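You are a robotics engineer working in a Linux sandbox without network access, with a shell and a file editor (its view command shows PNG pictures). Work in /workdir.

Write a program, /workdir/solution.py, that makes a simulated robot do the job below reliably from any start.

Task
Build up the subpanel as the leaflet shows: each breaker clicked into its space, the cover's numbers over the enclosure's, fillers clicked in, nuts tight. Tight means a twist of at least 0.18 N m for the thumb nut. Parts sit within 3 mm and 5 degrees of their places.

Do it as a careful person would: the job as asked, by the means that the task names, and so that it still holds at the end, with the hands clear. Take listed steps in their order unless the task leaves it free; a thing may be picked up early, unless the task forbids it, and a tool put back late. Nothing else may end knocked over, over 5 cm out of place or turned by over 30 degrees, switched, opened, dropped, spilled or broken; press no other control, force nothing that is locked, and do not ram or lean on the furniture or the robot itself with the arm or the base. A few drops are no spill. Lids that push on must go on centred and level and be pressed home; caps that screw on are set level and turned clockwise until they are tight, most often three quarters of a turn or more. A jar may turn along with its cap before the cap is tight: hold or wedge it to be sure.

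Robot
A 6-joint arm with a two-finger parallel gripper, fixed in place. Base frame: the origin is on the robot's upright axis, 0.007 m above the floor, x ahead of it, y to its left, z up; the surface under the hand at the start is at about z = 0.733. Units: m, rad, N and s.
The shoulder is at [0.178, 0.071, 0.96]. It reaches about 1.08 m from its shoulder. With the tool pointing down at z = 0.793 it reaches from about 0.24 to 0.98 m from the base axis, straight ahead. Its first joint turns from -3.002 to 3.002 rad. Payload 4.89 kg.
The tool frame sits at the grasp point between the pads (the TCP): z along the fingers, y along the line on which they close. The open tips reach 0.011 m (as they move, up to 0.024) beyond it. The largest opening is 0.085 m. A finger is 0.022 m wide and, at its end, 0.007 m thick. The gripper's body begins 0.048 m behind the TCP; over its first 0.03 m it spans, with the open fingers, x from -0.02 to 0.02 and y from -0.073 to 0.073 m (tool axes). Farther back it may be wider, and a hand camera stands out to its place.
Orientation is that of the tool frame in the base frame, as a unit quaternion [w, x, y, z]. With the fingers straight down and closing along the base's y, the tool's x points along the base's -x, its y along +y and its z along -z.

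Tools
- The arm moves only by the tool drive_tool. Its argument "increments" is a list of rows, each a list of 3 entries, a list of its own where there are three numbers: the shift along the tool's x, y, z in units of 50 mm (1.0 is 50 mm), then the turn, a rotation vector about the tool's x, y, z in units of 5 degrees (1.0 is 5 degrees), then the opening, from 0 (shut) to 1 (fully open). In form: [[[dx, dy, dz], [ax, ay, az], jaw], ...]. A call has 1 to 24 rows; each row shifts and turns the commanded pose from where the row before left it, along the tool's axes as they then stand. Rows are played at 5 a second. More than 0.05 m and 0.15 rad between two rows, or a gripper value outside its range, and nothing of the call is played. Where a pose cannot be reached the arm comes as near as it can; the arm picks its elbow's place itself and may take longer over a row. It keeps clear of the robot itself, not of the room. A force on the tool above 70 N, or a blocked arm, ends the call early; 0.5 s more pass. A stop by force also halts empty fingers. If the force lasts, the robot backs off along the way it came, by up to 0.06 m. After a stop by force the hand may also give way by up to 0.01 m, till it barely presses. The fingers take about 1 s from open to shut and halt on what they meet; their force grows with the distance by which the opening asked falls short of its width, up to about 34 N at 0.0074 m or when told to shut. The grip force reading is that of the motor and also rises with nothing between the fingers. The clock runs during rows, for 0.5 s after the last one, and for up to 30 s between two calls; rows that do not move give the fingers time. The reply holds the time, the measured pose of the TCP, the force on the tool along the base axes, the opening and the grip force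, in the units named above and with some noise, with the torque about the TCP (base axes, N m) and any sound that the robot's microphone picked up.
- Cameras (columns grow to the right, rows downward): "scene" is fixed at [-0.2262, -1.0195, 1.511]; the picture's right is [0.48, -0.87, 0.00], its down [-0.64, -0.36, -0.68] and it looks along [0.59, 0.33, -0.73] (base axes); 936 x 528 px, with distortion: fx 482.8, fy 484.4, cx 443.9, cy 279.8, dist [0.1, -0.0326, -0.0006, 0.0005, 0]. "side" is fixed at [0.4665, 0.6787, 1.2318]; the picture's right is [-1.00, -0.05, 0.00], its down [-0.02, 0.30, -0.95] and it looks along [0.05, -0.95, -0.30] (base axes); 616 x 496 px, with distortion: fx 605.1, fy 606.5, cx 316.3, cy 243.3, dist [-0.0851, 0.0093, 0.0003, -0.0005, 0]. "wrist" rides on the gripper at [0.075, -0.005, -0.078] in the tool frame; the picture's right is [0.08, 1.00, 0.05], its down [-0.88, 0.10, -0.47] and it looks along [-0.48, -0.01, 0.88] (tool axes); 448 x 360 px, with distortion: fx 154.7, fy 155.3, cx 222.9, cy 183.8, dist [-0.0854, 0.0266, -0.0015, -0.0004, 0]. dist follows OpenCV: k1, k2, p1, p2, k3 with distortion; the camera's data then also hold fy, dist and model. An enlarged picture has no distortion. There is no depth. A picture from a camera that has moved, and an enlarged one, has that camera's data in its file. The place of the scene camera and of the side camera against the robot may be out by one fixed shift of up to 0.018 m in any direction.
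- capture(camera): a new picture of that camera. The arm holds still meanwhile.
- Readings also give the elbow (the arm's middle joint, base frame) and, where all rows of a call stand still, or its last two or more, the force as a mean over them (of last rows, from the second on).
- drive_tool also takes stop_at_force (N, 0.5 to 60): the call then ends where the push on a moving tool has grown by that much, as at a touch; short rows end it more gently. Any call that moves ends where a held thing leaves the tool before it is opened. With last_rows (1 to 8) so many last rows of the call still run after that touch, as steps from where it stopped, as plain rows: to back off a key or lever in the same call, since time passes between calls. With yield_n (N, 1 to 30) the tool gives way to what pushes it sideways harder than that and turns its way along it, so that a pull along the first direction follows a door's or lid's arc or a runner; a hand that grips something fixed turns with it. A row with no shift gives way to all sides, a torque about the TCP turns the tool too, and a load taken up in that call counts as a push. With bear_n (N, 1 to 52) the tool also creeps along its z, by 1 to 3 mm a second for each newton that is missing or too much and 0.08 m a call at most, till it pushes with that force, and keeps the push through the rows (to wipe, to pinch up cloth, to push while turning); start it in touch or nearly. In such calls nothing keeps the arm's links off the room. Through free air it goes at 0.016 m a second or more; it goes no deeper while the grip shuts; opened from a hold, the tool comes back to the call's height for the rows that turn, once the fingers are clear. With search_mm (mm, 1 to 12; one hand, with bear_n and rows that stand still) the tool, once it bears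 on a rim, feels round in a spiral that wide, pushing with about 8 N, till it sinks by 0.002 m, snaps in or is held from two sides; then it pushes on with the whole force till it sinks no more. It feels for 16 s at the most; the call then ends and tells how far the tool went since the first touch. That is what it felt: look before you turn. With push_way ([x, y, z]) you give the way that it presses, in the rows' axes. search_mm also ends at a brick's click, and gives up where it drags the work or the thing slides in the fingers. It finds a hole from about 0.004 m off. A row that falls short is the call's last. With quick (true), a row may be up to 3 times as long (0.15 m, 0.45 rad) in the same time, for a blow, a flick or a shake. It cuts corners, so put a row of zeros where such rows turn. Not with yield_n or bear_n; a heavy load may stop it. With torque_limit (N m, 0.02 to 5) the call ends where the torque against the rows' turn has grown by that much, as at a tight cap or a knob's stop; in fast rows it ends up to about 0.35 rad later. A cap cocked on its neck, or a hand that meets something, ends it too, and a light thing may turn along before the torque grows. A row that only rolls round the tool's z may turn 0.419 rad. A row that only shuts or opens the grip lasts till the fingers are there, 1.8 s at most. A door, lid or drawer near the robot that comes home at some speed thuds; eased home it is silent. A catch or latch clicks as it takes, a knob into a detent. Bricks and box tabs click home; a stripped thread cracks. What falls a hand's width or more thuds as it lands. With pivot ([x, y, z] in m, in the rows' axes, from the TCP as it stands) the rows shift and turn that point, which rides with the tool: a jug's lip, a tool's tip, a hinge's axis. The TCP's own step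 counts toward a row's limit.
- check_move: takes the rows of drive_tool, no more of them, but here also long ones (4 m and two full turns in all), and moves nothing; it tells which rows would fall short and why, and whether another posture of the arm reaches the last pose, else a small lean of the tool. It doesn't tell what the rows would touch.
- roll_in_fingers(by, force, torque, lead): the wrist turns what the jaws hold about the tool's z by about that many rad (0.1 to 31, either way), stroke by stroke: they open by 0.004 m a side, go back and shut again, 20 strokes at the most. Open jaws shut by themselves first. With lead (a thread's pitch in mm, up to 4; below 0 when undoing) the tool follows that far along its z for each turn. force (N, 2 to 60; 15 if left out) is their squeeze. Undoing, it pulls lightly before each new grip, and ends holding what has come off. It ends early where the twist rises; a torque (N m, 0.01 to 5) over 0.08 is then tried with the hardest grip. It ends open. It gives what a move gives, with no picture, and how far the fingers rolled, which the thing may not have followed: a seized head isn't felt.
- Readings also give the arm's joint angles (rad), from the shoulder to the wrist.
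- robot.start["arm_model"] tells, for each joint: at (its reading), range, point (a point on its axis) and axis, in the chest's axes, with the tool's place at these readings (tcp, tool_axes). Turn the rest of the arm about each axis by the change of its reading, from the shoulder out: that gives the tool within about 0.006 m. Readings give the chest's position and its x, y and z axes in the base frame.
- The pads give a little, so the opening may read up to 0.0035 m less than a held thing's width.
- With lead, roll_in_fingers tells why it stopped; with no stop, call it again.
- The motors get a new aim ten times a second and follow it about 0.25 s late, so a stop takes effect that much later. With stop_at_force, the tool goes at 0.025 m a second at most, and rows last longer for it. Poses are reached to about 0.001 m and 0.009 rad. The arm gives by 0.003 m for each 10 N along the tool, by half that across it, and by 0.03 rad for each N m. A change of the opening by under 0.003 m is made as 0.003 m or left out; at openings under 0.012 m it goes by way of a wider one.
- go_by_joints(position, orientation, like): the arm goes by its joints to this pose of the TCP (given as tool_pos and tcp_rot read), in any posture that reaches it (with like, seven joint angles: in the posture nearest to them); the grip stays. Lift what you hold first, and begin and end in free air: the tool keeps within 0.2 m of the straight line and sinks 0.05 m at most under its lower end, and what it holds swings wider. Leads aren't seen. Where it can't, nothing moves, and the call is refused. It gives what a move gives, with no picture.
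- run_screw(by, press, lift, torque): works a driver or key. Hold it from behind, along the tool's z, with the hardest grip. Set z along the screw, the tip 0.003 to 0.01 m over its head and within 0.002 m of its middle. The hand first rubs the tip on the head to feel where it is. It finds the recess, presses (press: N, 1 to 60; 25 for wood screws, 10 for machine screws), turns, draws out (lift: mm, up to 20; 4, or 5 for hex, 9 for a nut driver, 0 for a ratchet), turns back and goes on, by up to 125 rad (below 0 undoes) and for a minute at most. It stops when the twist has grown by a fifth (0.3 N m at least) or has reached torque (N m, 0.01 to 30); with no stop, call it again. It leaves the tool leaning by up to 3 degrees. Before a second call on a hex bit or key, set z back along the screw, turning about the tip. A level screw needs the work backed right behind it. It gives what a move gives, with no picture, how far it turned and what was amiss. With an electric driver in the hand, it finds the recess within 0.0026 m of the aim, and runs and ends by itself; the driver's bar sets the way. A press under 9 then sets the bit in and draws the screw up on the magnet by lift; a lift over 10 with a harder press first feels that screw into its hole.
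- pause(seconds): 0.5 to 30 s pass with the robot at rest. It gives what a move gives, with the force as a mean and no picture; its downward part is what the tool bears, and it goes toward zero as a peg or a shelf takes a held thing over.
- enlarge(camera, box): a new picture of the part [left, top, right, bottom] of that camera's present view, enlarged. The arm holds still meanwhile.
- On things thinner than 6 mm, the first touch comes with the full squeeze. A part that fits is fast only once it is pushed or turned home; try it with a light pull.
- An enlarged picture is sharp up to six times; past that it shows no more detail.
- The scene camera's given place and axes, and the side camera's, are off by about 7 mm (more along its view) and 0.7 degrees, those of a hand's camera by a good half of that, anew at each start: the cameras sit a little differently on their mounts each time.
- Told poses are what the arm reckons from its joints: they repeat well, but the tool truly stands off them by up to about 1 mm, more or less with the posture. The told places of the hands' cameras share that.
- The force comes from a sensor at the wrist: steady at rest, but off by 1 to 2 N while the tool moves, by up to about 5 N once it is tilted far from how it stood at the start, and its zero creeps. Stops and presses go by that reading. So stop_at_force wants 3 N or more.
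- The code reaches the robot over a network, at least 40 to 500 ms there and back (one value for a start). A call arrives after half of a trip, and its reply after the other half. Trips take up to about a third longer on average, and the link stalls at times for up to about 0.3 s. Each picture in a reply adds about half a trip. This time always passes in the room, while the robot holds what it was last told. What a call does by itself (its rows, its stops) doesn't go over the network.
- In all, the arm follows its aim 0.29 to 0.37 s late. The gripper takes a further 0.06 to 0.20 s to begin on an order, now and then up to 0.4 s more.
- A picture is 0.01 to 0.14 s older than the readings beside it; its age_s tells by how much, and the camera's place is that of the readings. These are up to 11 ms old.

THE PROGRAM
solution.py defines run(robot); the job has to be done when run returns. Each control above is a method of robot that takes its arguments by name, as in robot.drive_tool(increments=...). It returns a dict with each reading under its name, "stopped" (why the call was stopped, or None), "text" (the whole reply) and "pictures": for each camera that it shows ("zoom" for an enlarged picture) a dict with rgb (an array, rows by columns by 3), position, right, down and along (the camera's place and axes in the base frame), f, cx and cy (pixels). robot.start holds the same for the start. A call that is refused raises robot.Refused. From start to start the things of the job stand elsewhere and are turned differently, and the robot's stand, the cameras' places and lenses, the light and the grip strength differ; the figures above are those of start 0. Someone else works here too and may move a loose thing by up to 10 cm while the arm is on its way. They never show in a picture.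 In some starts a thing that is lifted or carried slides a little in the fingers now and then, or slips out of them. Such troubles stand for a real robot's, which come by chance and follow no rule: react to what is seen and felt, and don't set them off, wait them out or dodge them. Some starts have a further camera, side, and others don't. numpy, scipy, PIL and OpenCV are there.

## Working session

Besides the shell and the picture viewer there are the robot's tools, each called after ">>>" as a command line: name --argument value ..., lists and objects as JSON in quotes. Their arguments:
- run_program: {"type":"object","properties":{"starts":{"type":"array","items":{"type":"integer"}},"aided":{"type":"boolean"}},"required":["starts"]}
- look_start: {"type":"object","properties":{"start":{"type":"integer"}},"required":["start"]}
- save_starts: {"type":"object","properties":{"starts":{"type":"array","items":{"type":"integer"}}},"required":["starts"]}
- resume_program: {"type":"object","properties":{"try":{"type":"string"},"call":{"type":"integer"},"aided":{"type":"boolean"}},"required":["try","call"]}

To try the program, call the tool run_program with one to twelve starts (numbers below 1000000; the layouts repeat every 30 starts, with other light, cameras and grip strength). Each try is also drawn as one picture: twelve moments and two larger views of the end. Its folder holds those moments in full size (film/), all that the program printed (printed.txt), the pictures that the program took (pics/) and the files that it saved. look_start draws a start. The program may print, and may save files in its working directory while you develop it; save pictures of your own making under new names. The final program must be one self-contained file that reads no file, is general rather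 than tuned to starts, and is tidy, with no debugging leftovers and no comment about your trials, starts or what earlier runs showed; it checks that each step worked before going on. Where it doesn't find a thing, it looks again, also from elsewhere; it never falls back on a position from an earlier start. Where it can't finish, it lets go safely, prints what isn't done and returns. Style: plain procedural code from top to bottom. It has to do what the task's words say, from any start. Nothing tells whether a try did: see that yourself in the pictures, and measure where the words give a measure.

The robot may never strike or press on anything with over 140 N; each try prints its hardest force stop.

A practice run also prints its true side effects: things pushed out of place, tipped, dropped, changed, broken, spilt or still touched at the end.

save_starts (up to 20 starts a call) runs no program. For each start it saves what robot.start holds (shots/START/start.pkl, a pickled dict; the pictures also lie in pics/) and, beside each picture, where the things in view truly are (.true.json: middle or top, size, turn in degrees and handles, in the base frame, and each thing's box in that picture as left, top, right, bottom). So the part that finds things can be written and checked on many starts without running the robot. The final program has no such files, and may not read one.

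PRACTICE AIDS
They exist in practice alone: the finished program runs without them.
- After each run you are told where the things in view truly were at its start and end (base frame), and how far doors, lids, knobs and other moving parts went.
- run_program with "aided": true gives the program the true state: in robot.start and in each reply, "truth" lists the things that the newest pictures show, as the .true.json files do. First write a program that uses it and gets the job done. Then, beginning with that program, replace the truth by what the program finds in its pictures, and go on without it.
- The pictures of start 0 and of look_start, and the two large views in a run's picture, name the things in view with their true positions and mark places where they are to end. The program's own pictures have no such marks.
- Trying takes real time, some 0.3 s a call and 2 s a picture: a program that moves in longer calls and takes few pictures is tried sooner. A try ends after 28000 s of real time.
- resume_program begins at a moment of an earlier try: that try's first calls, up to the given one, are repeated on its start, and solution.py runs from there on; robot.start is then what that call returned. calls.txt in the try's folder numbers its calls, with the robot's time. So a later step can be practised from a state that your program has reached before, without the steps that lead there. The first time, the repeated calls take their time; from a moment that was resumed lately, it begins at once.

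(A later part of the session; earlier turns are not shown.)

```bash
cd /workdir; cat src/00_head.py src/10_geom.py src/15_shapes.py src/20_arm.py src/22_grips.py src/25_colour.py
```

```text
"""Build up a subpanel: breakers, cover, fillers and thumb nuts, as its leaflet shows.

The wrist camera is calibrated on the enclosure. Each part is then found by its colours, measured by
fitting its outline, and measured again in the fingers before it is pressed or turned home.
Poses are 4 x 4 matrices in the base frame; lengths are metres unless they are marked as mm.
"""
import itertools
from collections import Counter
from functools import partial, reduce

import cv2
import numpy as np
from numpy.linalg import inv, norm
from scipy.spatial import ConvexHull
from scipy.spatial.transform import Rotation

MM = 0.001
DEG = np.pi / 180
X, Y, Z = np.eye(3)


# ---------------------------------------------------------------- poses

def make_pose(axes, place):
    pose = np.eye(4)
    pose[:3, :3], pose[:3, 3] = axes, place
    return pose


def shift(vector):
    return make_pose(np.eye(3), vector)


def turn(vector):
    return make_pose(cv2.Rodrigues(np.array(vector, float))[0], 0)


def scaled(size):
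    return make_pose(size * np.eye(3), 0)


def nudge(step):
    """The pose for a shift (three numbers) and a rotation vector (three more)."""
    return shift(step[:3]) @ turn(step[3:6])


def slid(pose, step):
    """The pose after a level shift (two numbers) and a turn on the spot (a third)."""
    return make_pose(turn(step[2] * Z)[:3, :3] @ pose[:3, :3], pose[:3, 3] + [step[0], step[1], 0])


def apply(pose, points):
    return np.asarray(points) @ pose[:3, :3].T + pose[:3, 3]


def turn_between(first, second):
    """The rotation vector from one pose to another, in the axes of the first."""
    return Rotation.from_matrix(first[:3, :3].T @ second[:3, :3]).as_rotvec()


def heading(vector):
    return np.arctan2(vector[1], vector[0])


def level(angle):
    return np.array([np.cos(angle), np.sin(angle), 0])


def wrap(angle):
    return (angle + np.pi) % (2 * np.pi) - np.pi


def box(x, y, z):
    """A box as its lowest and highest corner; a single number is a half width."""
    return np.sort([np.array([-s, s] if np.isscalar(s) else s, float) for s in (x, y, z)]).T


def corners(boxes):
    return np.array([corner for b in boxes for corner in itertools.product(*b.T)])


def within(points, boxes):
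    """Which points lie inside one of the boxes."""
    points = np.asarray(points)[:, None]
    return ((points > boxes[:, 0]) & (points < boxes[:, 1])).all(2).any(1)


def bounds(boxes, extra=0.0):
    """The corners of one box round all of these."""
    return corners([np.array([boxes[:, 0].min(0) - extra, boxes[:, 1].max(0) + extra])])


# ---------------------------------------------------------------- the parts (mm, scaled to the size seen)

PITCH = 25.4            # from one space to the next
SPACES = 12
PAN = 8.2               # height on which the breakers seat
RIM = 62.0              # height on which the cover lies
STUD_TOP = 78.0
STUDS = [(-167, -60), (167, 60), (167, -60), (-167, 60)]
SHEET = 2.0             # the cover's thickness
PLUG = 4.8              # how far a filler reaches into the cover
LEAD = MM / (2 * np.pi)  # how far a nut goes for each radian (m)
SHOULDER, HEAD = 47.0, 65.0
POLES = {"red": 1, "blue": 1, "yellow": 1, "green": 2}
SMALL = ["green", "red", "blue", "yellow", "nut", "filler"]
EASEL = 60 * DEG        # the leaflet's slope
PLAN = (133.4, 44.1, 0)  # the middle of the leaflet's drawing from above
PLAN_SCALE = 0.3365
SIDES = (-1, 1)


def space_x(index):
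    return (index - (SPACES - 1) / 2) * PITCH


def half_width(colour):
    return POLES[colour] * PITCH / 2 - 0.6


def make_shapes(unit):
    """Each kind of part as boxes and upright drums (x, y, bottom, top, radius), with its origin at its foot."""
    shapes = {colour: dict(boxes=[box(half_width(colour), 36, (0, SHOULDER)),
                                  box(half_width(colour), 20, (SHOULDER, HEAD)),
                                  box(toggle, (-12.6, -4.4), (HEAD, 73))], dark=(0, 2))
              for colour, toggle in (("red", 4), ("blue", 4), ("yellow", 6), ("green", 18))}
    walls = ([box(180, (77.9 * s, 80 * s), (0, RIM)) for s in SIDES]
             + [box((177.9 * s, 180 * s), 80, (0, RIM)) for s in SIDES]
             + [box((156 * s, 180 * s), 80, (RIM - 2, RIM)) for s in SIDES] + [box(180, 80, (0, 3))])
    studs = [box((x - 2, x + 2), (y - 2, y + 2), (RIM, STUD_TOP)) for x, y in STUDS]
    shapes["enclosure"] = dict(boxes=walls + studs + [box(156, 40, (0, PAN))],
                               drums=[(x, y, STUD_TOP, STUD_TOP, 2.1) for x, y in STUDS],
                               drawn=len(walls), seamless=True, folds=True)
    shapes["cover"] = dict(boxes=[box(180, (21.1 * s, 80 * s), (0, SHEET)) for s in SIDES]
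                           + [box((153.6 * s, 180 * s), 80, (0, SHEET)) for s in SIDES]
                           + [box(29.7, (53.1 * s, 58.9 * s), (SHEET, 23.7)) for s in SIDES],
                           drums=[(x, y, SHEET, SHEET, -4.3) for x, y in STUDS], seamless=True)
    shapes["leaflet"] = dict(boxes=[box(208.5, (0, 294), (-1, 0)), box(218, (-5, 305), (-45, 3))], drawn=1)
    shapes["label"] = dict(boxes=[box((-134, -56), (34, 70), (0, SHEET))])
    shapes["camera"] = dict(boxes=[box(60, 60, (-100, 20))])
    shapes["filler"] = dict(boxes=[box(12.2, 24, (PLUG, 7)), box(7.3, 3.7, (7, 19.9)), box(10.7, 20.7, (0, PLUG))],
                            seamless=True, white=True, self_righting=(-60, 60))
    shapes["nut"] = dict(boxes=[box(3, 3, (0, 14.3)), box(6.3, 3, (0, 4.4)), box(3, 6.3, (0, 4.4))]
                         + [box(x, y, (4.4, 14.3)) for x, y in ((11.8, 3), (10.3, 7), (7, 10.3), (3, 11.8))],
                         drawn=0, dark=(0,), round=True,
                         drums=[(0, 0, 4.4, 14.3, 11.9), (0, 0, 0, 4.4, 6.8), (0, 0, 14.3, 14.3, -3.3), (0, 0, 0, 0, -3.3)])
    shapes["stud"] = dict(boxes=[box(3, 3, (0, 14))], drawn=0, drums=[(0, 0, -0.4, 13.1, 3)])
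    for kind, shape in shapes.items():
        for key in ("boxes", "drums"):
            shape[key] = np.array(shape.get(key, [])) * (MM if kind == "leaflet" else unit)
    return shapes


def stances(shape):
    """The poses in which a part can be let go on a level top, with its middle over the origin; upright comes first."""
    boxes, found = shape["boxes"], [turn(angle * DEG * X) for angle in shape.get("self_righting", ())]
    points, volumes = corners(boxes), (boxes[:, 1] - boxes[:, 0]).prod(1)
    middle = volumes @ boxes.mean(1) / volumes.sum()
    for normal in np.unique(ConvexHull(points).equations[:, :3].round(6), axis=0):
        pose = make_pose(Rotation.align_vectors([-Z], [normal])[0].as_matrix(), 0) @ shift(-middle)
        lying = apply(pose, points) / MM
        foot = cv2.convexHull(lying[lying[:, 2] < lying[:, 2].min() + 0.1, :2].astype(np.float32))
        repeated = shape.get("round") and (normal[0] < 0 or normal[1] != 0)
        if cv2.pointPolygonTest(foot, (0, 0), True) > -0.1 * lying[:, 2].min() and not repeated:
            found.append(pose)
    return sorted((shift(-apply(pose, points)[:, 2].min() * Z) @ pose for pose in found), key=lambda pose: -pose[2, 2])


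# ---------------------------------------------------------------- the arm and the hand

OPEN = 0.085


def measure_arm(start):
    """The first joint's place and the links' lengths, from the robot's own model."""
    model = start["arm_model"]
    points, axes = np.array(model["point"]), np.array(model["axis"])
    upper, fore = (norm(np.cross(points[j] - points[i], axes[1])) for i, j in ((1, 3), (3, 4)))
    return dict(base=points[0] + start["chest position"], upper=upper, fore=fore, aside=(points[5] - points[0]) @ axes[1],
                wrist=abs((points[6] - points[5]) @ axes[5]), hand=(model["tcp"] - points[5]) @ axes[6],
                reach=upper + fore - 4 * MM, roll=model["range"][6][1] - 0.06)


def posture_of(arm, tool):
    """The base's swing, the wrist's distance and height, and the three wrist angles for a tool pose."""
    centre = tool[:3, 3] - arm["hand"] * tool[:3, 2] - arm["base"]
    swing = heading(centre) - np.arcsin(min(arm["aside"] / norm(centre[:2]), 1))
    ahead, left = level(swing), level(swing + np.pi / 2)
    pitch = np.arctan2(tool[:3, 2] @ ahead, -tool[2, 2])
    link = np.cos(pitch) * ahead + np.sin(pitch) * Z
    wrist = centre - arm["wrist"] * link
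    return np.array([swing, wrist @ ahead, wrist[2], pitch, np.arcsin(np.clip(tool[:3, 2] @ left, -1, 1)),
                     np.arctan2(tool[:3, 1] @ link, -tool[:3, 0] @ link)])


def tool_at(arm, posture):
    swing, distance, height, pitch, sideways, roll = posture
    return (shift(arm["base"]) @ turn(swing * Z) @ shift([distance, arm["aside"], height]) @ turn(-pitch * Y)
            @ shift(arm["wrist"] * X) @ turn(sideways * X) @ turn(np.pi * Y) @ turn(roll * Z) @ shift(arm["hand"] * Z))


def spare_reach(arm, tool):
    """How much farther the arm could stretch; below zero where it can't take this pose."""
    posture = posture_of(arm, tool)
    if abs(posture[5]) > arm["roll"] or abs(posture[4]) > 0.9 or posture[1] < 0.2:
        return -1.0
    return arm["reach"] - norm(posture[1:3])


def hand_pose(place, facing, lean=0.0):
    """Fingers down, with the camera looking along the heading given and the fingers leaning that way."""
    return shift(place) @ turn(facing * Z) @ turn((np.pi - lean) * Y)


def tip_reach(gap):
    """How far the fingertips stand beyond the TCP; they swing on links 57.5 mm long."""
    return np.sqrt(0.0575 ** 2 - (gap / 2 - 0.0055) ** 2) - 0.0333


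def hand_boxes(gap):
    """What the hand hides from its camera."""
    half, tip = gap / 2 / MM, tip_reach(gap) / MM
    return np.array([box(12.5, (s * (half - 1), s * (half + 9)), (tip - 40, tip + 1)) for s in SIDES]
                    + [box(21, (s * (half - 1), s * (half + 33)), (-60, tip - 36)) for s in SIDES]
                    + [box(22, 76, (-80, -47))]) * MM


def hand_balls(cell, gap):
    """The hand as balls (x, y, z, radius) in the tool frame."""
    half, tip = gap / 2 / MM, tip_reach(gap) / MM
    balls = [(x, s * (half + y), tip - back, 0) for s in SIDES for x in (-11, 0, 11) for y in (0, 7.5)
             for back in (0, 6, 13, 21, 30)]
    balls += [(x, s * y, z, radius) for s in SIDES for wide, y, z, radius in (
        (12, half + 8, tip - 44, 8), (7, half + 17, tip - 47, 8), (7, half + 25, tip - 51, 8),
        (7, half / 2 + 43, tip / 2 - 64, 9), (7, 60, -80, 11), (11, half / 2 + 10, -55, 10), (10, 0, -62, 13),
        (10, 30, -85, 17)) for x in (-wide, wide)]
    balls += [(-45, y, z, 16) for y in (-9, 9) for z in (-98, -120)] + [(0, 0, z, 42) for z in (-125, -160, -195)]
    return np.vstack([np.array(balls) * MM, np.r_[apply(cell["mount"], -0.015 * Z), 0.025]])


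def arm_balls(arm, tool):
    """The wrist and the forearm as balls in the base frame."""
    swing, distance, height = posture_of(arm, tool)[:3]
    centre = tool[:3, 3] - arm["hand"] * tool[:3, 2]
    end = arm["base"] + distance * level(swing) + height * Z
    corner = end + arm["aside"] * level(swing + np.pi / 2)
    stretch = np.hypot(distance, height)
    bend = (stretch ** 2 + arm["upper"] ** 2 - arm["fore"] ** 2) / (2 * stretch * arm["upper"])
    rise = np.arctan2(height, distance) + np.arccos(np.clip(bend, -1, 1))
    elbow = arm["base"] + arm["upper"] * (np.cos(rise) * level(swing) + np.sin(rise) * Z)
    places = [centre, (centre + corner) / 2, corner, (corner + end) / 2, *np.linspace(end, elbow, 7)]
    return np.c_[places, [0.062, 0.048] * 2 + [0.062] + [0.052] * 5 + [0.08]]


def make_grips(unit):
    """For each part, the ways to hold it: the tool's pose in its frame, the width, and whether it can be fitted so."""
    steep, aslant, around = (0, 8, -8, 16, -16), (0, 15, -15, 30, -30, 45, -45), range(-180, 180, 15)
    # Each row: the closing axis, the width, the fingertips' place, its shift with the lean, the depth, the leans.
    table = {colour: [(Y, 40, (0, 0, SHOULDER + 2), (14, 0, 12), 0, steep),
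                      *[(Y, 72, (0, 0, 26), (0, 0, 0), depth, around) for depth in (6, 0)],
                      (Y, 40, (0, 0, SHOULDER + 2), (0, 0, 12), 0, range(-90, 91, 15)),
                      (X, 2 * half_width(colour), (0, 0, 26), (0, 0, 0), 0, around),
                      *[(Z, HEAD, (0, y, HEAD / 2), (0, 0, 0), 0, around) for y in (10, 20)]] for colour in POLES}
    table["cover"] = [(axis, width, (0, 56 * side, SHEET + 2), (0, 0, 12), 0, leans)
                      for axis, width, leans in ((Y, 5.8, steep), (Y, 5.8, aslant), (X, 59.4, aslant)) for side in SIDES]
    table["filler"] = [(Y, 7.4, (0, 0, 9), (0, 0, 12), 0, steep), (Y, 7.4, (0, 0, 9), (0, 0, 12), 0, aslant),
                       (X, 15.4, (0, 0, 9), (0, 0, 12), 0, aslant), (Y, 48, (0, 0, 6), (0, 0, 0), 1, around),
                       *[(X, 24.4, (0, y, 6), (0, 0, 0), 2, around) for y in (0, -15, 15)]]
    table["nut"] = [(Y, 24.7, (0, 0, 5), (0, 0, 0), 0, steep[:1]),
                    *[(Y, 24.7, (x * s, 0, z), (0, 0, 0), 0, [lean * s]) for s in SIDES for x, z, lean in (
                        (0, 6, 20), (5, 4.8, 15), (-1.6, 10.2, 45), (-3, 9, 90), (-3, 9, 70), (-3, 9, 110),
                        (-1.6, 4.1, 135), (0, 11, 180), (4, 9, 165))],
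                    (Z, 14.3, (0, 0, 7.15), (0, 0, 0), 1, [180])]
    grips = {kind: [] for kind in table}
    for kind, rows in table.items():
        alike = {"filler": 2, "nut": 24}.get(kind, 1)
        for axis, width, place, offset, depth, leans in rows:
            down = -X if axis is Z else -Z
            for lean, side, k in itertools.product(leans, SIDES, range(alike)):
                tips = shift((place + abs(np.sin(lean * DEG)) * np.array(offset)) * unit) @ turn(lean * DEG * axis)
                hand = make_pose(np.c_[np.cross(side * axis, down), side * axis, down], 0)
                if side == 1 or alike == 1 or axis is Z:
                    grips[kind].append(dict(pose=tips @ hand @ shift((depth * unit - tip_reach(width * unit)) * Z),
                                            spin=turn(2 * np.pi * k / alike * Z), width=width * unit,
                                            opening=min(width * unit + 0.016, OPEN), final=set(leans) <= set(steep)))
    return grips


# ---------------------------------------------------------------- telling colours apart

TINTS = ["wood", "grey", "pale", "white", "dark", "print", "red", "blue", "yellow", "green"]
HUES = {"red": 36, "yellow": 89, "green": 168, "blue": -112}


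def tint_of(colours):
    """Brightness and two colour differences, all as logarithms, so that shade hardly changes the last two."""
    red, green, blue = np.moveaxis(np.log(colours + 0.03), -1, 0)
    return np.stack([np.maximum(red, np.maximum(green, blue)), red - green, (red + green - 2 * blue) / 3 ** 0.5], -1)


def ramp(values, zero, one):
    return np.clip((values - zero) / (one - zero), 0, 1)


def sort_tints(view, wood, grey):
    """Give a view maps, from 0 to 1, of how much each pixel looks like each of the tints."""
    light, first, second = np.moveaxis(tint_of(view["colours"]) - [wood[0], *grey[1:]], -1, 0)
    warm = wood[1:] - grey[1:]
    strength, hue = np.hypot(first, second), np.arctan2(second, first)
    vivid = ramp(strength - norm(warm) * np.interp(light, (-1.2, -0.3, 0.1, 0.45, 0.6), (2.2, 1.75, 1.45, 0.9, 0.4)), 0, 0.15)
    plain = ramp(np.hypot(first - 0.1 * warm[0], second - 0.1 * warm[1]) / norm(warm)
                 / np.interp(light, (-1.3, -0.9, -0.6, 0, 0.4), (3.2, 2, 1.4, 1, 0.75)), 0.65, 0.35)
    maps = {name: ramp(abs(wrap(hue - HUES[name] * DEG)), wide * DEG, 0.6 * wide * DEG) * strong * ramp(light, -1.9, -1.4)
            for name, wide, strong in (("red", 28, vivid), ("yellow", 28, vivid),
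                                       ("green", 50, ramp(strength, 0.18, 0.28)), ("blue", 45, ramp(strength, 0.2, 0.32)))}
    maps["wood"] = ramp(abs(wrap(hue - heading(warm))), 45 * DEG, 25 * DEG) * (1 - plain) * (1 - vivid) * ramp(light, -1.9, -1.4)
    maps["dark"] = np.maximum(plain * ramp(light, 0.3, -0.3), ramp(light, -1.4, -1.9)) * (1 - maps["green"]) * (1 - maps["blue"])
    maps["grey"] = np.maximum(plain, maps["dark"])
    maps["pale"] = plain * ramp(light, -0.5, 0)
    around = cv2.medianBlur(np.clip(50 * light + 128, 0, 255).astype(np.uint8), 151)
    maps["white"] = maps["pale"] * ramp(light - (around - 128.0) / 50, 0.1, 0.3)
    maps["print"] = (ramp(cv2.blur(abs(light - cv2.blur(light, (7, 7))), (7, 7)), 0.02, 0.06)
                     * ramp(cv2.blur(maps["pale"], (15, 15)), 0.1, 0.4))
    view["tints"] = np.stack([maps[name] for name in TINTS]).astype(np.float32)
```

```bash
cd /workdir; cat src/30_edges.py src/35_search.py src/40_move.py src/42_room.py src/45_cam.py
```

```text
# ---------------------------------------------------------------- fitting outlines to pictures

def project(view, points):
    seen = (points - view["pose"][:3, 3]) @ view["pose"][:3, :3]
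    return view["f"] * seen[..., :2] / np.maximum(seen[..., 2:], 1e-4) + view["centre"]


def pixels_of(view):
    return np.indices(view["depth"].shape).transpose(1, 2, 0)[..., ::-1]


def ways_through(view, pixels):
    flat = (pixels - view["centre"]) / view["f"]
    return np.concatenate([flat, np.ones_like(flat[..., :1])], -1) @ view["pose"][:3, :3].T


def on_level(view, pixels, height):
    """Where the rays through these pixels meet a level plane."""
    eye, ways = view["pose"][:3, 3], ways_through(view, pixels)
    return eye + ways * (height - eye[2]) / np.minimum(ways[..., 2:], -1e-3)


def sample(image, pixels):
    """Image values at a two-dimensional array of pixel places."""
    return cv2.remap(image, np.clip(pixels, -9, 9999).astype(np.float32), None, cv2.INTER_LINEAR,
                     borderMode=cv2.BORDER_REPLICATE)


def crossing(starts, ways, solid):
    """After how much of their ways lines enter a box, and after how much they leave it."""
    first, second = ((corner - starts) / (ways + 1e-12) for corner in solid.astype(ways.dtype))
    return reduce(np.maximum, np.minimum(first, second).T).T, reduce(np.minimum, np.maximum(first, second).T).T


def behind(points, eye, boxes):
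    """Which points have one of the boxes between themselves and the eye."""
    found = np.zeros(len(points), bool)
    for solid in boxes:
        enter, leave = crossing(points, eye - points, solid)
        found |= (enter < leave) & (leave > 0) & (enter < 1)
    return found


def behind_drums(points, eye, drums):
    """Which points have one of the drums between themselves and the eye."""
    ways = (eye - points) / norm(eye - points, axis=1, keepdims=True)
    steps, found = points + np.arange(0.5, 25)[:, None, None] * MM * ways, np.zeros(len(points), bool)
    for x, y, low, high, radius in drums:
        if high > low:
            found |= ((norm(steps[..., :2] - [x, y], axis=2) < radius) & (abs(2 * steps[..., 2] - low - high) < high - low - MM)).any(0)
    return found


def in_sight(view, points, border=4):
    """Which points are in the picture and not behind the hand or another known thing."""
    pixels = project(view, points)
    found = ((pixels > border) & (pixels < np.array(view["tone"].shape[1::-1]) - 1 - border)).all(1)
    for pose, boxes in view["screens"]:
        back = inv(pose)
        found[found] = ~behind(apply(back, points[found]), apply(back, view["pose"][:3, 3]), boxes)
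    return found


def drum_outline(drum, eye, spacing):
    """The rims and sides that bound a drum for an eye: rows of a point and its ways along, out and up."""
    x, y, low, high, radius = drum
    aside, rows = eye - [x, y, eye[2]], []
    for angle in np.linspace(0, 2 * np.pi, max(16, int(2 * np.pi * abs(radius) / spacing)), endpoint=False):
        out = level(angle)
        rows += [np.r_[[x, y, z] + radius * out, -out[1], out[0], 0, out, side * Z, 0] for z, side in ((low, -1), (high, 1))
                 if (aside @ out > radius) != (side * (eye[2] - z) > 0)]
    for side, z in itertools.product(SIDES, np.arange(low + spacing / 2, high, spacing)):
        out = level(heading(aside) + side * np.arccos(radius / max(norm(aside), radius)))
        rows += [np.r_[[x, y, z] + radius * out, Z, out, out, 0]] * int(norm(aside) > radius)
    return np.reshape(rows, (-1, 13))


def outline(shape, eye, spacing):
    """Points on a shape's edges as an eye sees them, with the ways along and out, and whether each is a fold."""
    boxes, pieces = shape["boxes"][:shape.get("drawn")], []
    for solid, along, first, second in itertools.product(boxes, range(3), (0, 1), (0, 1)):
        across = [(along + 1) % 3, (along + 2) % 3]
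        start = solid[0].copy()
        start[across] = solid[[first, second], across]
        faces = np.eye(3)[across] * [[SIDES[first]], [SIDES[second]]]
        facing = faces @ (eye - start) > 0
        fold = facing.all() and faces[:, 2].max() > 0 and shape.get("folds", False)
        length = solid[1, along] - solid[0, along]
        count = int(length / spacing)
        if count < 1 or not (fold or facing.sum() == 1):
            continue
        own, other = faces[np.argsort(-faces[:, 2] if fold else ~facing)]
        points = start + np.outer((np.arange(count) + 0.5) / count * length, np.eye(3)[along])
        if shape.get("seamless"):
            for way in (other - own, own - other):
                points = points[~within(points + 0.2 * MM * way, boxes)]
        pieces.append(np.hstack([points, np.tile(np.r_[np.eye(3)[along], other, own, fold], (len(points), 1))]))
    found = np.vstack(pieces + [drum_outline(drum, eye, spacing) for drum in shape["drums"]])
    lifted = found[:, :3] + 0.3 * MM * (found[:, 6:9] + found[:, 9:12])
    found = found[~behind(lifted, eye, boxes) & ~behind_drums(lifted, eye, shape["drums"])]
    return found[:, :3], found[:, 3:6], found[:, 6:9], found[:, 12] > 0


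def match_edges(view, shape, pose, reach):
    """For points along the expected outline, the likeliest edge within reach (m) across it."""
    eye = apply(inv(pose), view["pose"][:3, 3])
    pixel = max(norm(eye), 0.08) / view["f"]
    found = outline(shape, eye, max(4 * pixel, 1 * MM))
    seen = in_sight(view, apply(pose, found[0]))
    points, ways, outs, folds = (values[seen] for values in found)
    if not len(points):
        return dict(points=points, normals=np.zeros((0, 2)), places=np.zeros(0), weights=np.zeros(0), slack=np.zeros(0))
    pixels, ahead, beside = (project(view, apply(pose, points + 0.1 * MM * way)) for way in (0, ways, outs))
    along = (ahead - pixels) / (norm(ahead - pixels, axis=1, keepdims=True) + 1e-12)
    normals = along[:, ::-1] * [1, -1]
    normals[((beside - pixels) * normals).sum(1) < 0] *= -1
    span = np.ceil(2 * max(reach / pixel, 2.0))
    steps = np.arange(-span - 3, span + 4) / 2
    lines = pixels[:, None] + steps[:, None] * normals[:, None]
    tone, wood = (sum(sample(image, lines + side * along[:, None]) for side in (-2, -1, 0, 1, 2)) / 5
                  for image in (view["tone"], view["tints"][0]))
    change = tone[:, 4:] - tone[:, :-4]
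    slope = norm(change, axis=2)
    inner, steps = slope[:, 1:-1], steps[3:-3]
    darker, woodier = change.sum(2) < 0, np.maximum(wood[:, 4:] - wood[:, :-4], 0)
    fitting = np.where(folds[:, None], darker, 0.25 + (darker if shape.get("white") else woodier))[:, 1:-1]
    merit = (inner >= slope[:, :-2]) * (inner > slope[:, 2:]) * fitting * np.sqrt(np.maximum(inner - 0.015, 0))
    best = (merit * (1 - 0.5 * (steps / steps[-1]) ** 2)).argmax(1)
    rows = np.arange(len(best))
    before, top, after = (slope[rows, best + k] for k in range(3))
    fine = np.clip(0.25 * (before - after) / np.minimum(before - 2 * top + after, -1e-6), -0.5, 0.5)
    return dict(points=points, normals=normals, places=(pixels * normals).sum(1) + steps[best] + fine,
                weights=ramp(top, 0.02, 0.1) * (merit[rows, best] > 0), slack=np.full(len(best), max(0.4 * reach / pixel, 0.5)))


def fit_edges(arrange, spreads, reaches):
    """Adjust some numbers until outlines lie on the pictures' edges.

    arrange(numbers) gives a list of (view, shape, pose); spreads say how far from zero each number is
    likely to be. Returns the numbers and the share of the visible outline that lies on an edge.
    """
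    spreads = np.array(spreads, float)
    numbers = np.zeros(len(spreads))

    def misses(trial):
        return np.concatenate([(project(view, apply(pose, m["points"])) * m["normals"]).sum(1) - m["places"]
                               for (view, _, pose), m in zip(arrange(trial * spreads), matches)])

    for reach in reaches:
        matches = [match_edges(*item, reach * MM) for item in arrange(numbers * spreads)]
        weights, slack = (np.concatenate([m[key] for m in matches]) for key in ("weights", "slack"))
        if weights.sum() < 6:
            return numbers * spreads, 0.0
        miss = misses(numbers)
        slopes = np.array([misses(numbers + 1e-3 * unit) - miss for unit in np.eye(len(numbers))]).T / 1e-3
        step = np.zeros(len(numbers))
        for _ in range(8):
            trust = weights * (slack / (slack ** 2 + (miss + slopes @ step) ** 2)) ** 2
            step = -np.linalg.solve(slopes.T * trust @ slopes + np.eye(len(numbers)), slopes.T @ (trust * miss) + numbers)
        numbers = numbers + step
    return numbers * spreads, float(np.mean((abs(misses(numbers)) < np.maximum(slack, 1.5)) & (weights > 0.15)))


# ---------------------------------------------------------------- searching for a pose by colours

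def make_marks(unit):
    """For each kind of thing, groups of points on and around it, each with the tint that it has or lacks."""
    def flat(x, y, z):
        return box(x, y, (z, z))

    def ring(x, y, z, width):
        return ([flat((s * x, s * (x + width)), y, z) for s in SIDES] + [flat(x, (s * y, s * (y + width)), z) for s in SIDES])

    groups = {colour: [(colour, [box(half_width(colour), 20, (SHOULDER, HEAD))]),
                       *[("dark", [box(half_width(colour), (0, 36 * s), (0, SHOULDER))]) for s in SIDES]] for colour in POLES}
    groups["enclosure"] = [("grey", [flat(178, 78, RIM)]), ("not pale", [flat(145, 70, RIM)]),
                           ("dark", [flat(145, (25 * s, 70 * s), RIM) for s in SIDES]),
                           *[("pale", [flat((158 * s, 178 * s), 76, RIM)]) for s in SIDES],
                           ("not grey", ring(184, 84, RIM, 25))]
    groups["cover"] = [("pale", ring(156, 24, SHEET, 22) + [flat((34 * s, 178 * s), (46 * t, 78 * t), SHEET)
                                                             for s in SIDES for t in SIDES]),
                       ("not pale", [flat(150, 19, SHEET)]), ("not pale", ring(183, 83, SHEET, 20)),
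                       ("dark", [box(28, (54 * s, 58 * s), (SHEET, 23)) for s in SIDES]),
                       ("print", [flat((-128, -62), (42, 62), SHEET)])]
    groups["leaflet"] = [*[("pale", [flat((100 * s, 208 * s), (2, 130), 0)]) for s in SIDES], ("grey", [flat(208, (2, 295), 0)]),
                         *[("not pale", [flat((214 * s, 240 * s), (-20, 90), 0)]) for s in SIDES],
                         ("wood", [flat(205, (-30, -4), 0)]),
                         ("print", [flat((x - 45, x + 45), (34, 54), 0) for x in (-134, 0, PLAN[0])])]
    groups["filler"] = [("pale", [box(11.5, 23, (4, 7)), box(7, 3, (7, 19))]), ("wood", ring(16, 27, 5, 10))]
    groups["nut"] = [("yellow", [box(8.3, 8.3, (5, 14))] + ring(7, 7, 14, 3)), ("wood", ring(15, 15, 10, 7))]
    groups["toggle"] = [("dark", [box(3, (-12, -5), (HEAD + 2, 72.5))]), ("not dark", [box(3, (5, 12), (HEAD + 2, 72.5))])]
    stabs = [[box((space_x(k) - 0.3, space_x(k) + 0.3), (18 * s, 28 * s), (11, 18)) for k in range(SPACES)] for s in SIDES]
    groups["stabs"] = [("not red", stabs[0]), ("red", stabs[1])]
    dice, marks, shapes = np.random.default_rng(0), {}, make_shapes(1)
    for kind, listed in groups.items():
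        rows, size = [], MM if kind == "leaflet" else unit
        for index, (tint, boxes) in enumerate(listed):
            faces = [(b, axis, side) for b in boxes for axis in range(3) for side in (0, 1)
                     if side or b[0, 2] < b[1, 2] or kind in SMALL]
            areas = np.array([np.delete(b[1] - b[0], axis).prod() for b, axis, _ in faces])
            for k in np.searchsorted(areas.cumsum() / areas.sum(), (np.arange(64) + 0.5) / 64):
                b, axis, side = faces[k]
                point, normal = dice.uniform(*b), np.eye(3)[axis] * SIDES[side]
                point[axis] = b[side, axis]
                if kind not in POLES or not within([point + normal], shapes[kind]["boxes"])[0]:
                    rows.append([*point * size, *normal, TINTS.index(tint.split()[-1]), "not" in tint, index])
        marks[kind] = np.array(rows, np.float32)
    return marks


def likeness(views, marks, poses):
    """For each pose, how well all groups of marks match the pictures, from 0 to 1."""
    tints, lacking, member = marks[:, 6].astype(int), marks[:, 7], np.eye(int(marks[-1, 8]) + 1)[marks[:, 8].astype(int)]
    hits, seen = 0.0, 0.0
    for view in views:
        relative = (inv(view["pose"]) @ poses).astype(np.float32)
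        x, y, z = (relative[:, k, :3] @ marks[:, :3].T + relative[:, k, 3:] for k in range(3))
        nx, ny, nz = (relative[:, k, :3] @ marks[:, 3:6].T for k in range(3))
        height, width = view["depth"].shape
        columns, rows = (np.clip(view["f"] * value / np.maximum(z, 1e-3) + (middle + 0.5), 0, size - 1).astype(np.int32)
                         for value, middle, size in zip((x, y), view["centre"].tolist(), (width, height)))
        weights = np.maximum(-(x * nx + y * ny + z * nz), 0) / np.sqrt(x * x + y * y + z * z) * (z < view["depth"][rows, columns])
        hits = hits + (abs(view["tints"][tints, rows, columns] - lacking) * weights) @ member
        seen = seen + weights @ member
    doubt = 0.04 * min(len(views), 6) * member.sum(0)
    return np.exp(np.log((hits + 0.2 * doubt) / (seen + doubt)).mean(1))


def jolted(poses, steps, pivot):
    """The poses, each shifted (three numbers), turned (three more) and scaled (a seventh) about a point of its own."""
    poses = poses + np.zeros((len(steps), 1, 1))
    middles = poses[:, :3, :3] @ pivot + poses[:, :3, 3] + steps[:, :3]
    poses[:, :3, :3] = Rotation.from_rotvec(steps[:, 3:6]).as_matrix() @ poses[:, :3, :3] * (1 + steps[:, 6:, None])
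    poses[:, :3, 3] = middles - poses[:, :3, :3] @ pivot
    return poses


def search(rate, probes, poses, spreads, pivot=0 * Z):
    """The best pose near the best of these, and its rating; spreads are of the place, the turn and the size."""
    dice, count = np.random.default_rng(0), 768
    if len(poses) > count:
        rough = [rate(probes[::4], chunk) for chunk in np.array_split(poses, len(poses) // 2000 + 1)]
        poses = poses[np.argsort(-np.concatenate(rough))[:count]]
    scores = rate(probes, poses)
    for k, kept in enumerate((96, 48, 24, 12, 6, 3, 2, 1)):
        best = np.argsort(-scores)[:kept]
        children = min(count // len(best), 100)
        steps = dice.normal(size=(len(best) * children, 7)) * spreads * 0.75 ** k
        steps[::children] = 0
        poses = jolted(np.repeat(poses[best], children, axis=0), steps, pivot)
        scores = rate(probes, poses).reshape(len(best), children)
        poses, scores = poses[np.arange(len(best)) * children + scores.argmax(1)], scores.max(1)
    return poses[0], scores[0]


def tinted_middle(marks):
    """The middle of the first group of marks, by whose tint a part is recognised."""
    own = marks[marks[:, 8] == 0, :3]
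    return (own.min(0) + own.max(0)) / 2


def spread_out(places, headings, stances=(np.eye(4),)):
    """All poses at these places with these headings and stances."""
    turned = np.array([turn(angle * Z) @ stance for angle in headings for stance in stances])
    poses = np.tile(turned, (len(places), 1, 1))
    poses[:, :3, 3] += np.repeat(places, len(turned), axis=0)
    return poses


def grid(middle, radius, step):
    """Level places round a middle, the nearest first."""
    line = np.arange(-(radius // step), radius // step + 1) * step
    offsets = np.array(sorted(itertools.product(line, line, [0]), key=norm))
    return middle + offsets[norm(offsets, axis=1) <= radius]


# ---------------------------------------------------------------- moving

def take_reading(cell, reply):
    w, x, y, z = reply["tcp_rot"]
    cell["tool"] = make_pose(Rotation.from_quat([x, y, z, w]).as_matrix(), reply["tool_pos"])
    cell["reading"] = reply
    cell["clicked"] |= any(word in str(reply.get("heard")) for word in ("snap", "click"))
    return reply


def drive(cell, poses, step=0.045, swing=0.14, **options):
    """Drive the commanded pose through these poses in straight lines, and return the last reply."""
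    rows, before = [], cell["aim"]
    for pose in poses:
        way, twist = pose[:3, 3] - before[:3, 3], turn_between(before, pose)
        count = int(max(1, np.ceil(norm(way) / step), np.ceil(norm(twist) / swing)))
        for k in range(count):
            axes = (before @ turn(twist * k / count))[:3, :3]
            rows.append([(way @ axes / count / 0.05).tolist(), (twist / count / (5 * DEG)).tolist(), cell["gap"] / OPEN])
        before = pose
    for first in range(0, len(rows), 24):
        reply = take_reading(cell, cell["robot"].drive_tool(increments=rows[first:first + 24], **options))
        if reply["stopped"]:
            break
    cell["aim"] = cell["tool"] if reply["stopped"] or "bear_n" in options else before
    return reply


def set_gap(cell, gap):
    cell["gap"] = float(np.clip(gap, 0, OPEN))
    return drive(cell, [cell["aim"]])


def swing_path(arm, first, last):
    """Tool poses on the way from one to another, all in reach and within the wrist's range."""
    begin, end = posture_of(arm, first), posture_of(arm, last)
    shares = np.linspace(0, 1, 9)
    rough = [tool_at(arm, begin + share * (end - begin)) for share in shares]
    count = max(max(norm(b[:3, 3] - a[:3, 3]) / 0.041, norm(turn_between(a, b)) / 0.135) for a, b in zip(rough, rough[1:]))
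    path = []
    for share in np.linspace(0, 1, int(8 * count) + 2)[1:]:
        posture = begin + share * (end - begin)
        posture[2] += (1 - share) * first[2, 3] + share * last[2, 3] - tool_at(arm, posture)[2, 3]
        posture[1] = min(posture[1], np.sqrt(arm["reach"] ** 2 - posture[2] ** 2))
        path.append(tool_at(arm, posture))
    return path


def settle(cell, pose):
    """Go straight to a pose in free air, and correct what the readings show to be left."""
    reply = drive(cell, [pose])
    for _ in range(2):
        miss = pose[:3, 3] - cell["tool"][:3, 3]
        if reply["stopped"] or abs(miss).max() < 0.65 * MM:
            break
        cell["aim"] = shift(-miss * (abs(miss) > 0.55 * MM)) @ pose
        reply = drive(cell, [pose])
    return reply


# ---------------------------------------------------------------- keeping clear of things

MARGIN = 1.5 * MM
HOVER = 0.105           # above the table: clear of everything but the leaflet


def solids_of(cell, things):
    return [(thing["pose"], cell["shapes"][thing["kind"]]["boxes"]) for thing in things]


def others(cell, thing):
    return [other for other in cell["things"] if other is not thing]


def obstacles(cell, things, measured=()):
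    """The boxes of these things as frames and half sizes; those of roughly known things are padded."""
    frames, halves = [], []
    for thing in things:
        exact = thing.get("fitted") or any(thing is other for other in measured)
        for solid in cell["shapes"][thing["kind"]]["boxes"]:
            frames.append(inv(thing["pose"] @ shift(solid.mean(0)))[:3])
            halves.append(np.ptp(solid, axis=0) / 2 + (0 if exact else 3 * MM))
    return np.vstack(frames), np.concatenate(halves)


def clearance(room, balls):
    frames, halves = room
    beyond = np.maximum(abs(balls[:, :3] @ frames[:, :3].T + frames[:, 3]) - halves, 0) ** 2
    return (np.sqrt((beyond[:, 0::3] + beyond[:, 1::3] + beyond[:, 2::3]).min(1)) - balls[:, 3]).min()


def lattice(boxes, pose):
    """Boxes as balls of no size."""
    points = np.vstack([np.stack(np.meshgrid(*[np.linspace(low, high, int((high - low) / 0.02) + 2) for low, high in solid.T]),
                                 -1).reshape(-1, 3) for solid in boxes])
    return np.c_[apply(pose, points), np.zeros(len(points))]


def balls_at(cell, tool, hand):
    return np.vstack([np.c_[apply(tool, hand[:, :3]), hand[:, 3]], arm_balls(cell["arm"], tool)])


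def is_free(cell, room, tools, hand):
    """Whether the arm reaches all these poses with the hand's balls clear of the things and the table."""
    if any(spare_reach(cell["arm"], tool) < -1e-6 for tool in tools):
        return False
    return all((balls[:, 2] - balls[:, 3]).min() - cell["table"] > MARGIN and clearance(room, balls) > MARGIN
               for balls in (balls_at(cell, tool, hand) for tool in tools))


def within_reach(arm, tool):
    """The pose, drawn in toward the robot and rolled back as far as needed."""
    posture = posture_of(arm, tool)
    posture[1] = np.clip(posture[1], 0.21, np.sqrt(arm["reach"] ** 2 - posture[2] ** 2))
    posture[5] = np.clip(posture[5], 1e-3 - arm["roll"], arm["roll"] - 1e-3)
    return tool_at(arm, posture)


def travel(cell, goal):
    """Take the hand, and what it holds, to a pose by the lowest way that is clear."""
    if norm(turn_between(cell["aim"], cell["tool"])) > 0.012 or norm((cell["aim"] - cell["tool"])[:3, 3]) > 4 * MM:
        cell["aim"] = cell["tool"]
    arm, held, room = cell["arm"], cell["held"], obstacles(cell, cell["things"])
    hand = hand_balls(cell, max(cell["gap"], cell["reading"]["finger_gap"]))
    if held:
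        hand = np.vstack([hand, lattice(cell["shapes"][held["kind"]]["boxes"], held["in hand"])])
    nearby = norm(goal[:2, 3] - cell["aim"][:2, 3]) < 0.1
    for height in (0.03, 0.06, HOVER, 0.14, 0.2, 0.26, 0.32)[0 if nearby else 2:]:
        stops = [cell["aim"], goal]
        for pose in stops[:]:
            lowest = (apply(pose, hand[:, :3])[:, 2] - hand[:, 3]).min()
            stops.insert(-1, within_reach(arm, shift(max(cell["table"] + height - lowest, 0) * Z) @ pose))
        path = [pose for first, last in zip(stops, stops[1:]) if abs(last - first).max() > 1e-4
                for pose in swing_path(arm, first, last)]
        if is_free(cell, room, path, hand):
            break
    else:
        raise RuntimeError("there is no clear way for the hand")
    stopped = path and drive(cell, path)["stopped"]
    if stopped or norm(goal[:3, 3] - cell["tool"][:3, 3]) > 0.01:
        cell["aim"] = cell["tool"]
        raise RuntimeError(f"the hand did not arrive ({stopped})")


# ---------------------------------------------------------------- taking pictures

def camera_pose(picture):
    axes = np.c_[picture["right"], picture["down"], picture["along"]]
    return make_pose(Rotation.from_matrix(axes).as_matrix(), picture["position"])


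def look(cell, points):
    """A wrist picture, enlarged to the part of the view in which these points lie."""
    lens = cell["robot"].start["pictures"]["wrist"]
    size = np.array(lens["rgb"].shape[1::-1])
    seen = apply(inv(cell["tool"] @ cell["mount"]), points)
    flat = np.clip(seen[:, :2] / np.maximum(seen[:, 2:], 1e-3), -1.6, 1.6)
    square = np.minimum((flat ** 2).sum(1, keepdims=True), 2)
    k1, k2 = lens.get("dist", (0, 0))[:2]
    pixels = np.clip(lens["f"] * flat * (1 + k1 * square + k2 * square ** 2) + [lens["cx"], lens["cy"]], 0, size)
    half = size / 2 * np.clip((np.ptp(pixels, axis=0) / size).max(), 1 / 6, 1)
    middle = np.clip((pixels.min(0) + pixels.max(0)) / 2, half, size - half)
    area = np.r_[middle - half, middle + half].round().astype(int).tolist()
    picture = cell["robot"].enlarge(camera="wrist", box=area)["pictures"]["zoom"]
    return make_view(cell, picture)


def make_view(cell, picture):
    told = camera_pose(picture)
    colours = cv2.GaussianBlur(picture["rgb"].astype(np.float32) / 255, (0, 0), 0.7)
    view = dict(told=told, pose=told @ cell["correction"], tool=cell["tool"], colours=colours, tone=colours ** 0.7,
                f=float(picture["f"]), centre=np.array([picture["cx"], picture["cy"]]) - 0.5, screens=[],
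                depth=np.pad(np.full(np.array(colours.shape[:2]) - 2, 9, np.float32), 1, constant_values=-9))
    if "wood" in cell:
        sort_tints(view, cell["wood"], cell["grey"])
    return screened(view, [(cell["tool"], hand_boxes(cell["reading"]["finger_gap"]))])


def screened(view, solids, allowance=0.0):
    """The view without what lies behind these solids, each a pose and its boxes, or just in front of them."""
    depth, screens = view["depth"].copy(), list(view["screens"])
    for pose, boxes in solids:
        eye, shown = apply(inv(pose), view["pose"][:3, 3]), []
        for solid in boxes:
            padded, mask = solid + [[-2 * MM], [2 * MM]], np.zeros(depth.shape, np.uint8)
            pixels = np.clip(project(view, apply(pose, corners([padded]))), -30000, 30000)
            rows, columns = cv2.fillConvexPoly(mask, cv2.convexHull(pixels.round().astype(np.int32)), 1).nonzero()
            enter, leave = crossing(eye, ways_through(view, np.c_[columns, rows]) @ pose[:3, :3], padded)
            hit = (enter < leave) & (enter > 0)
            depth[rows[hit], columns[hit]] = np.minimum(depth[rows[hit], columns[hit]], enter[hit] - allowance)
            shown.append(hit.any())
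        screens += [(pose, boxes[shown])] * any(shown)
    return {**view, "depth": depth, "screens": screens}
```

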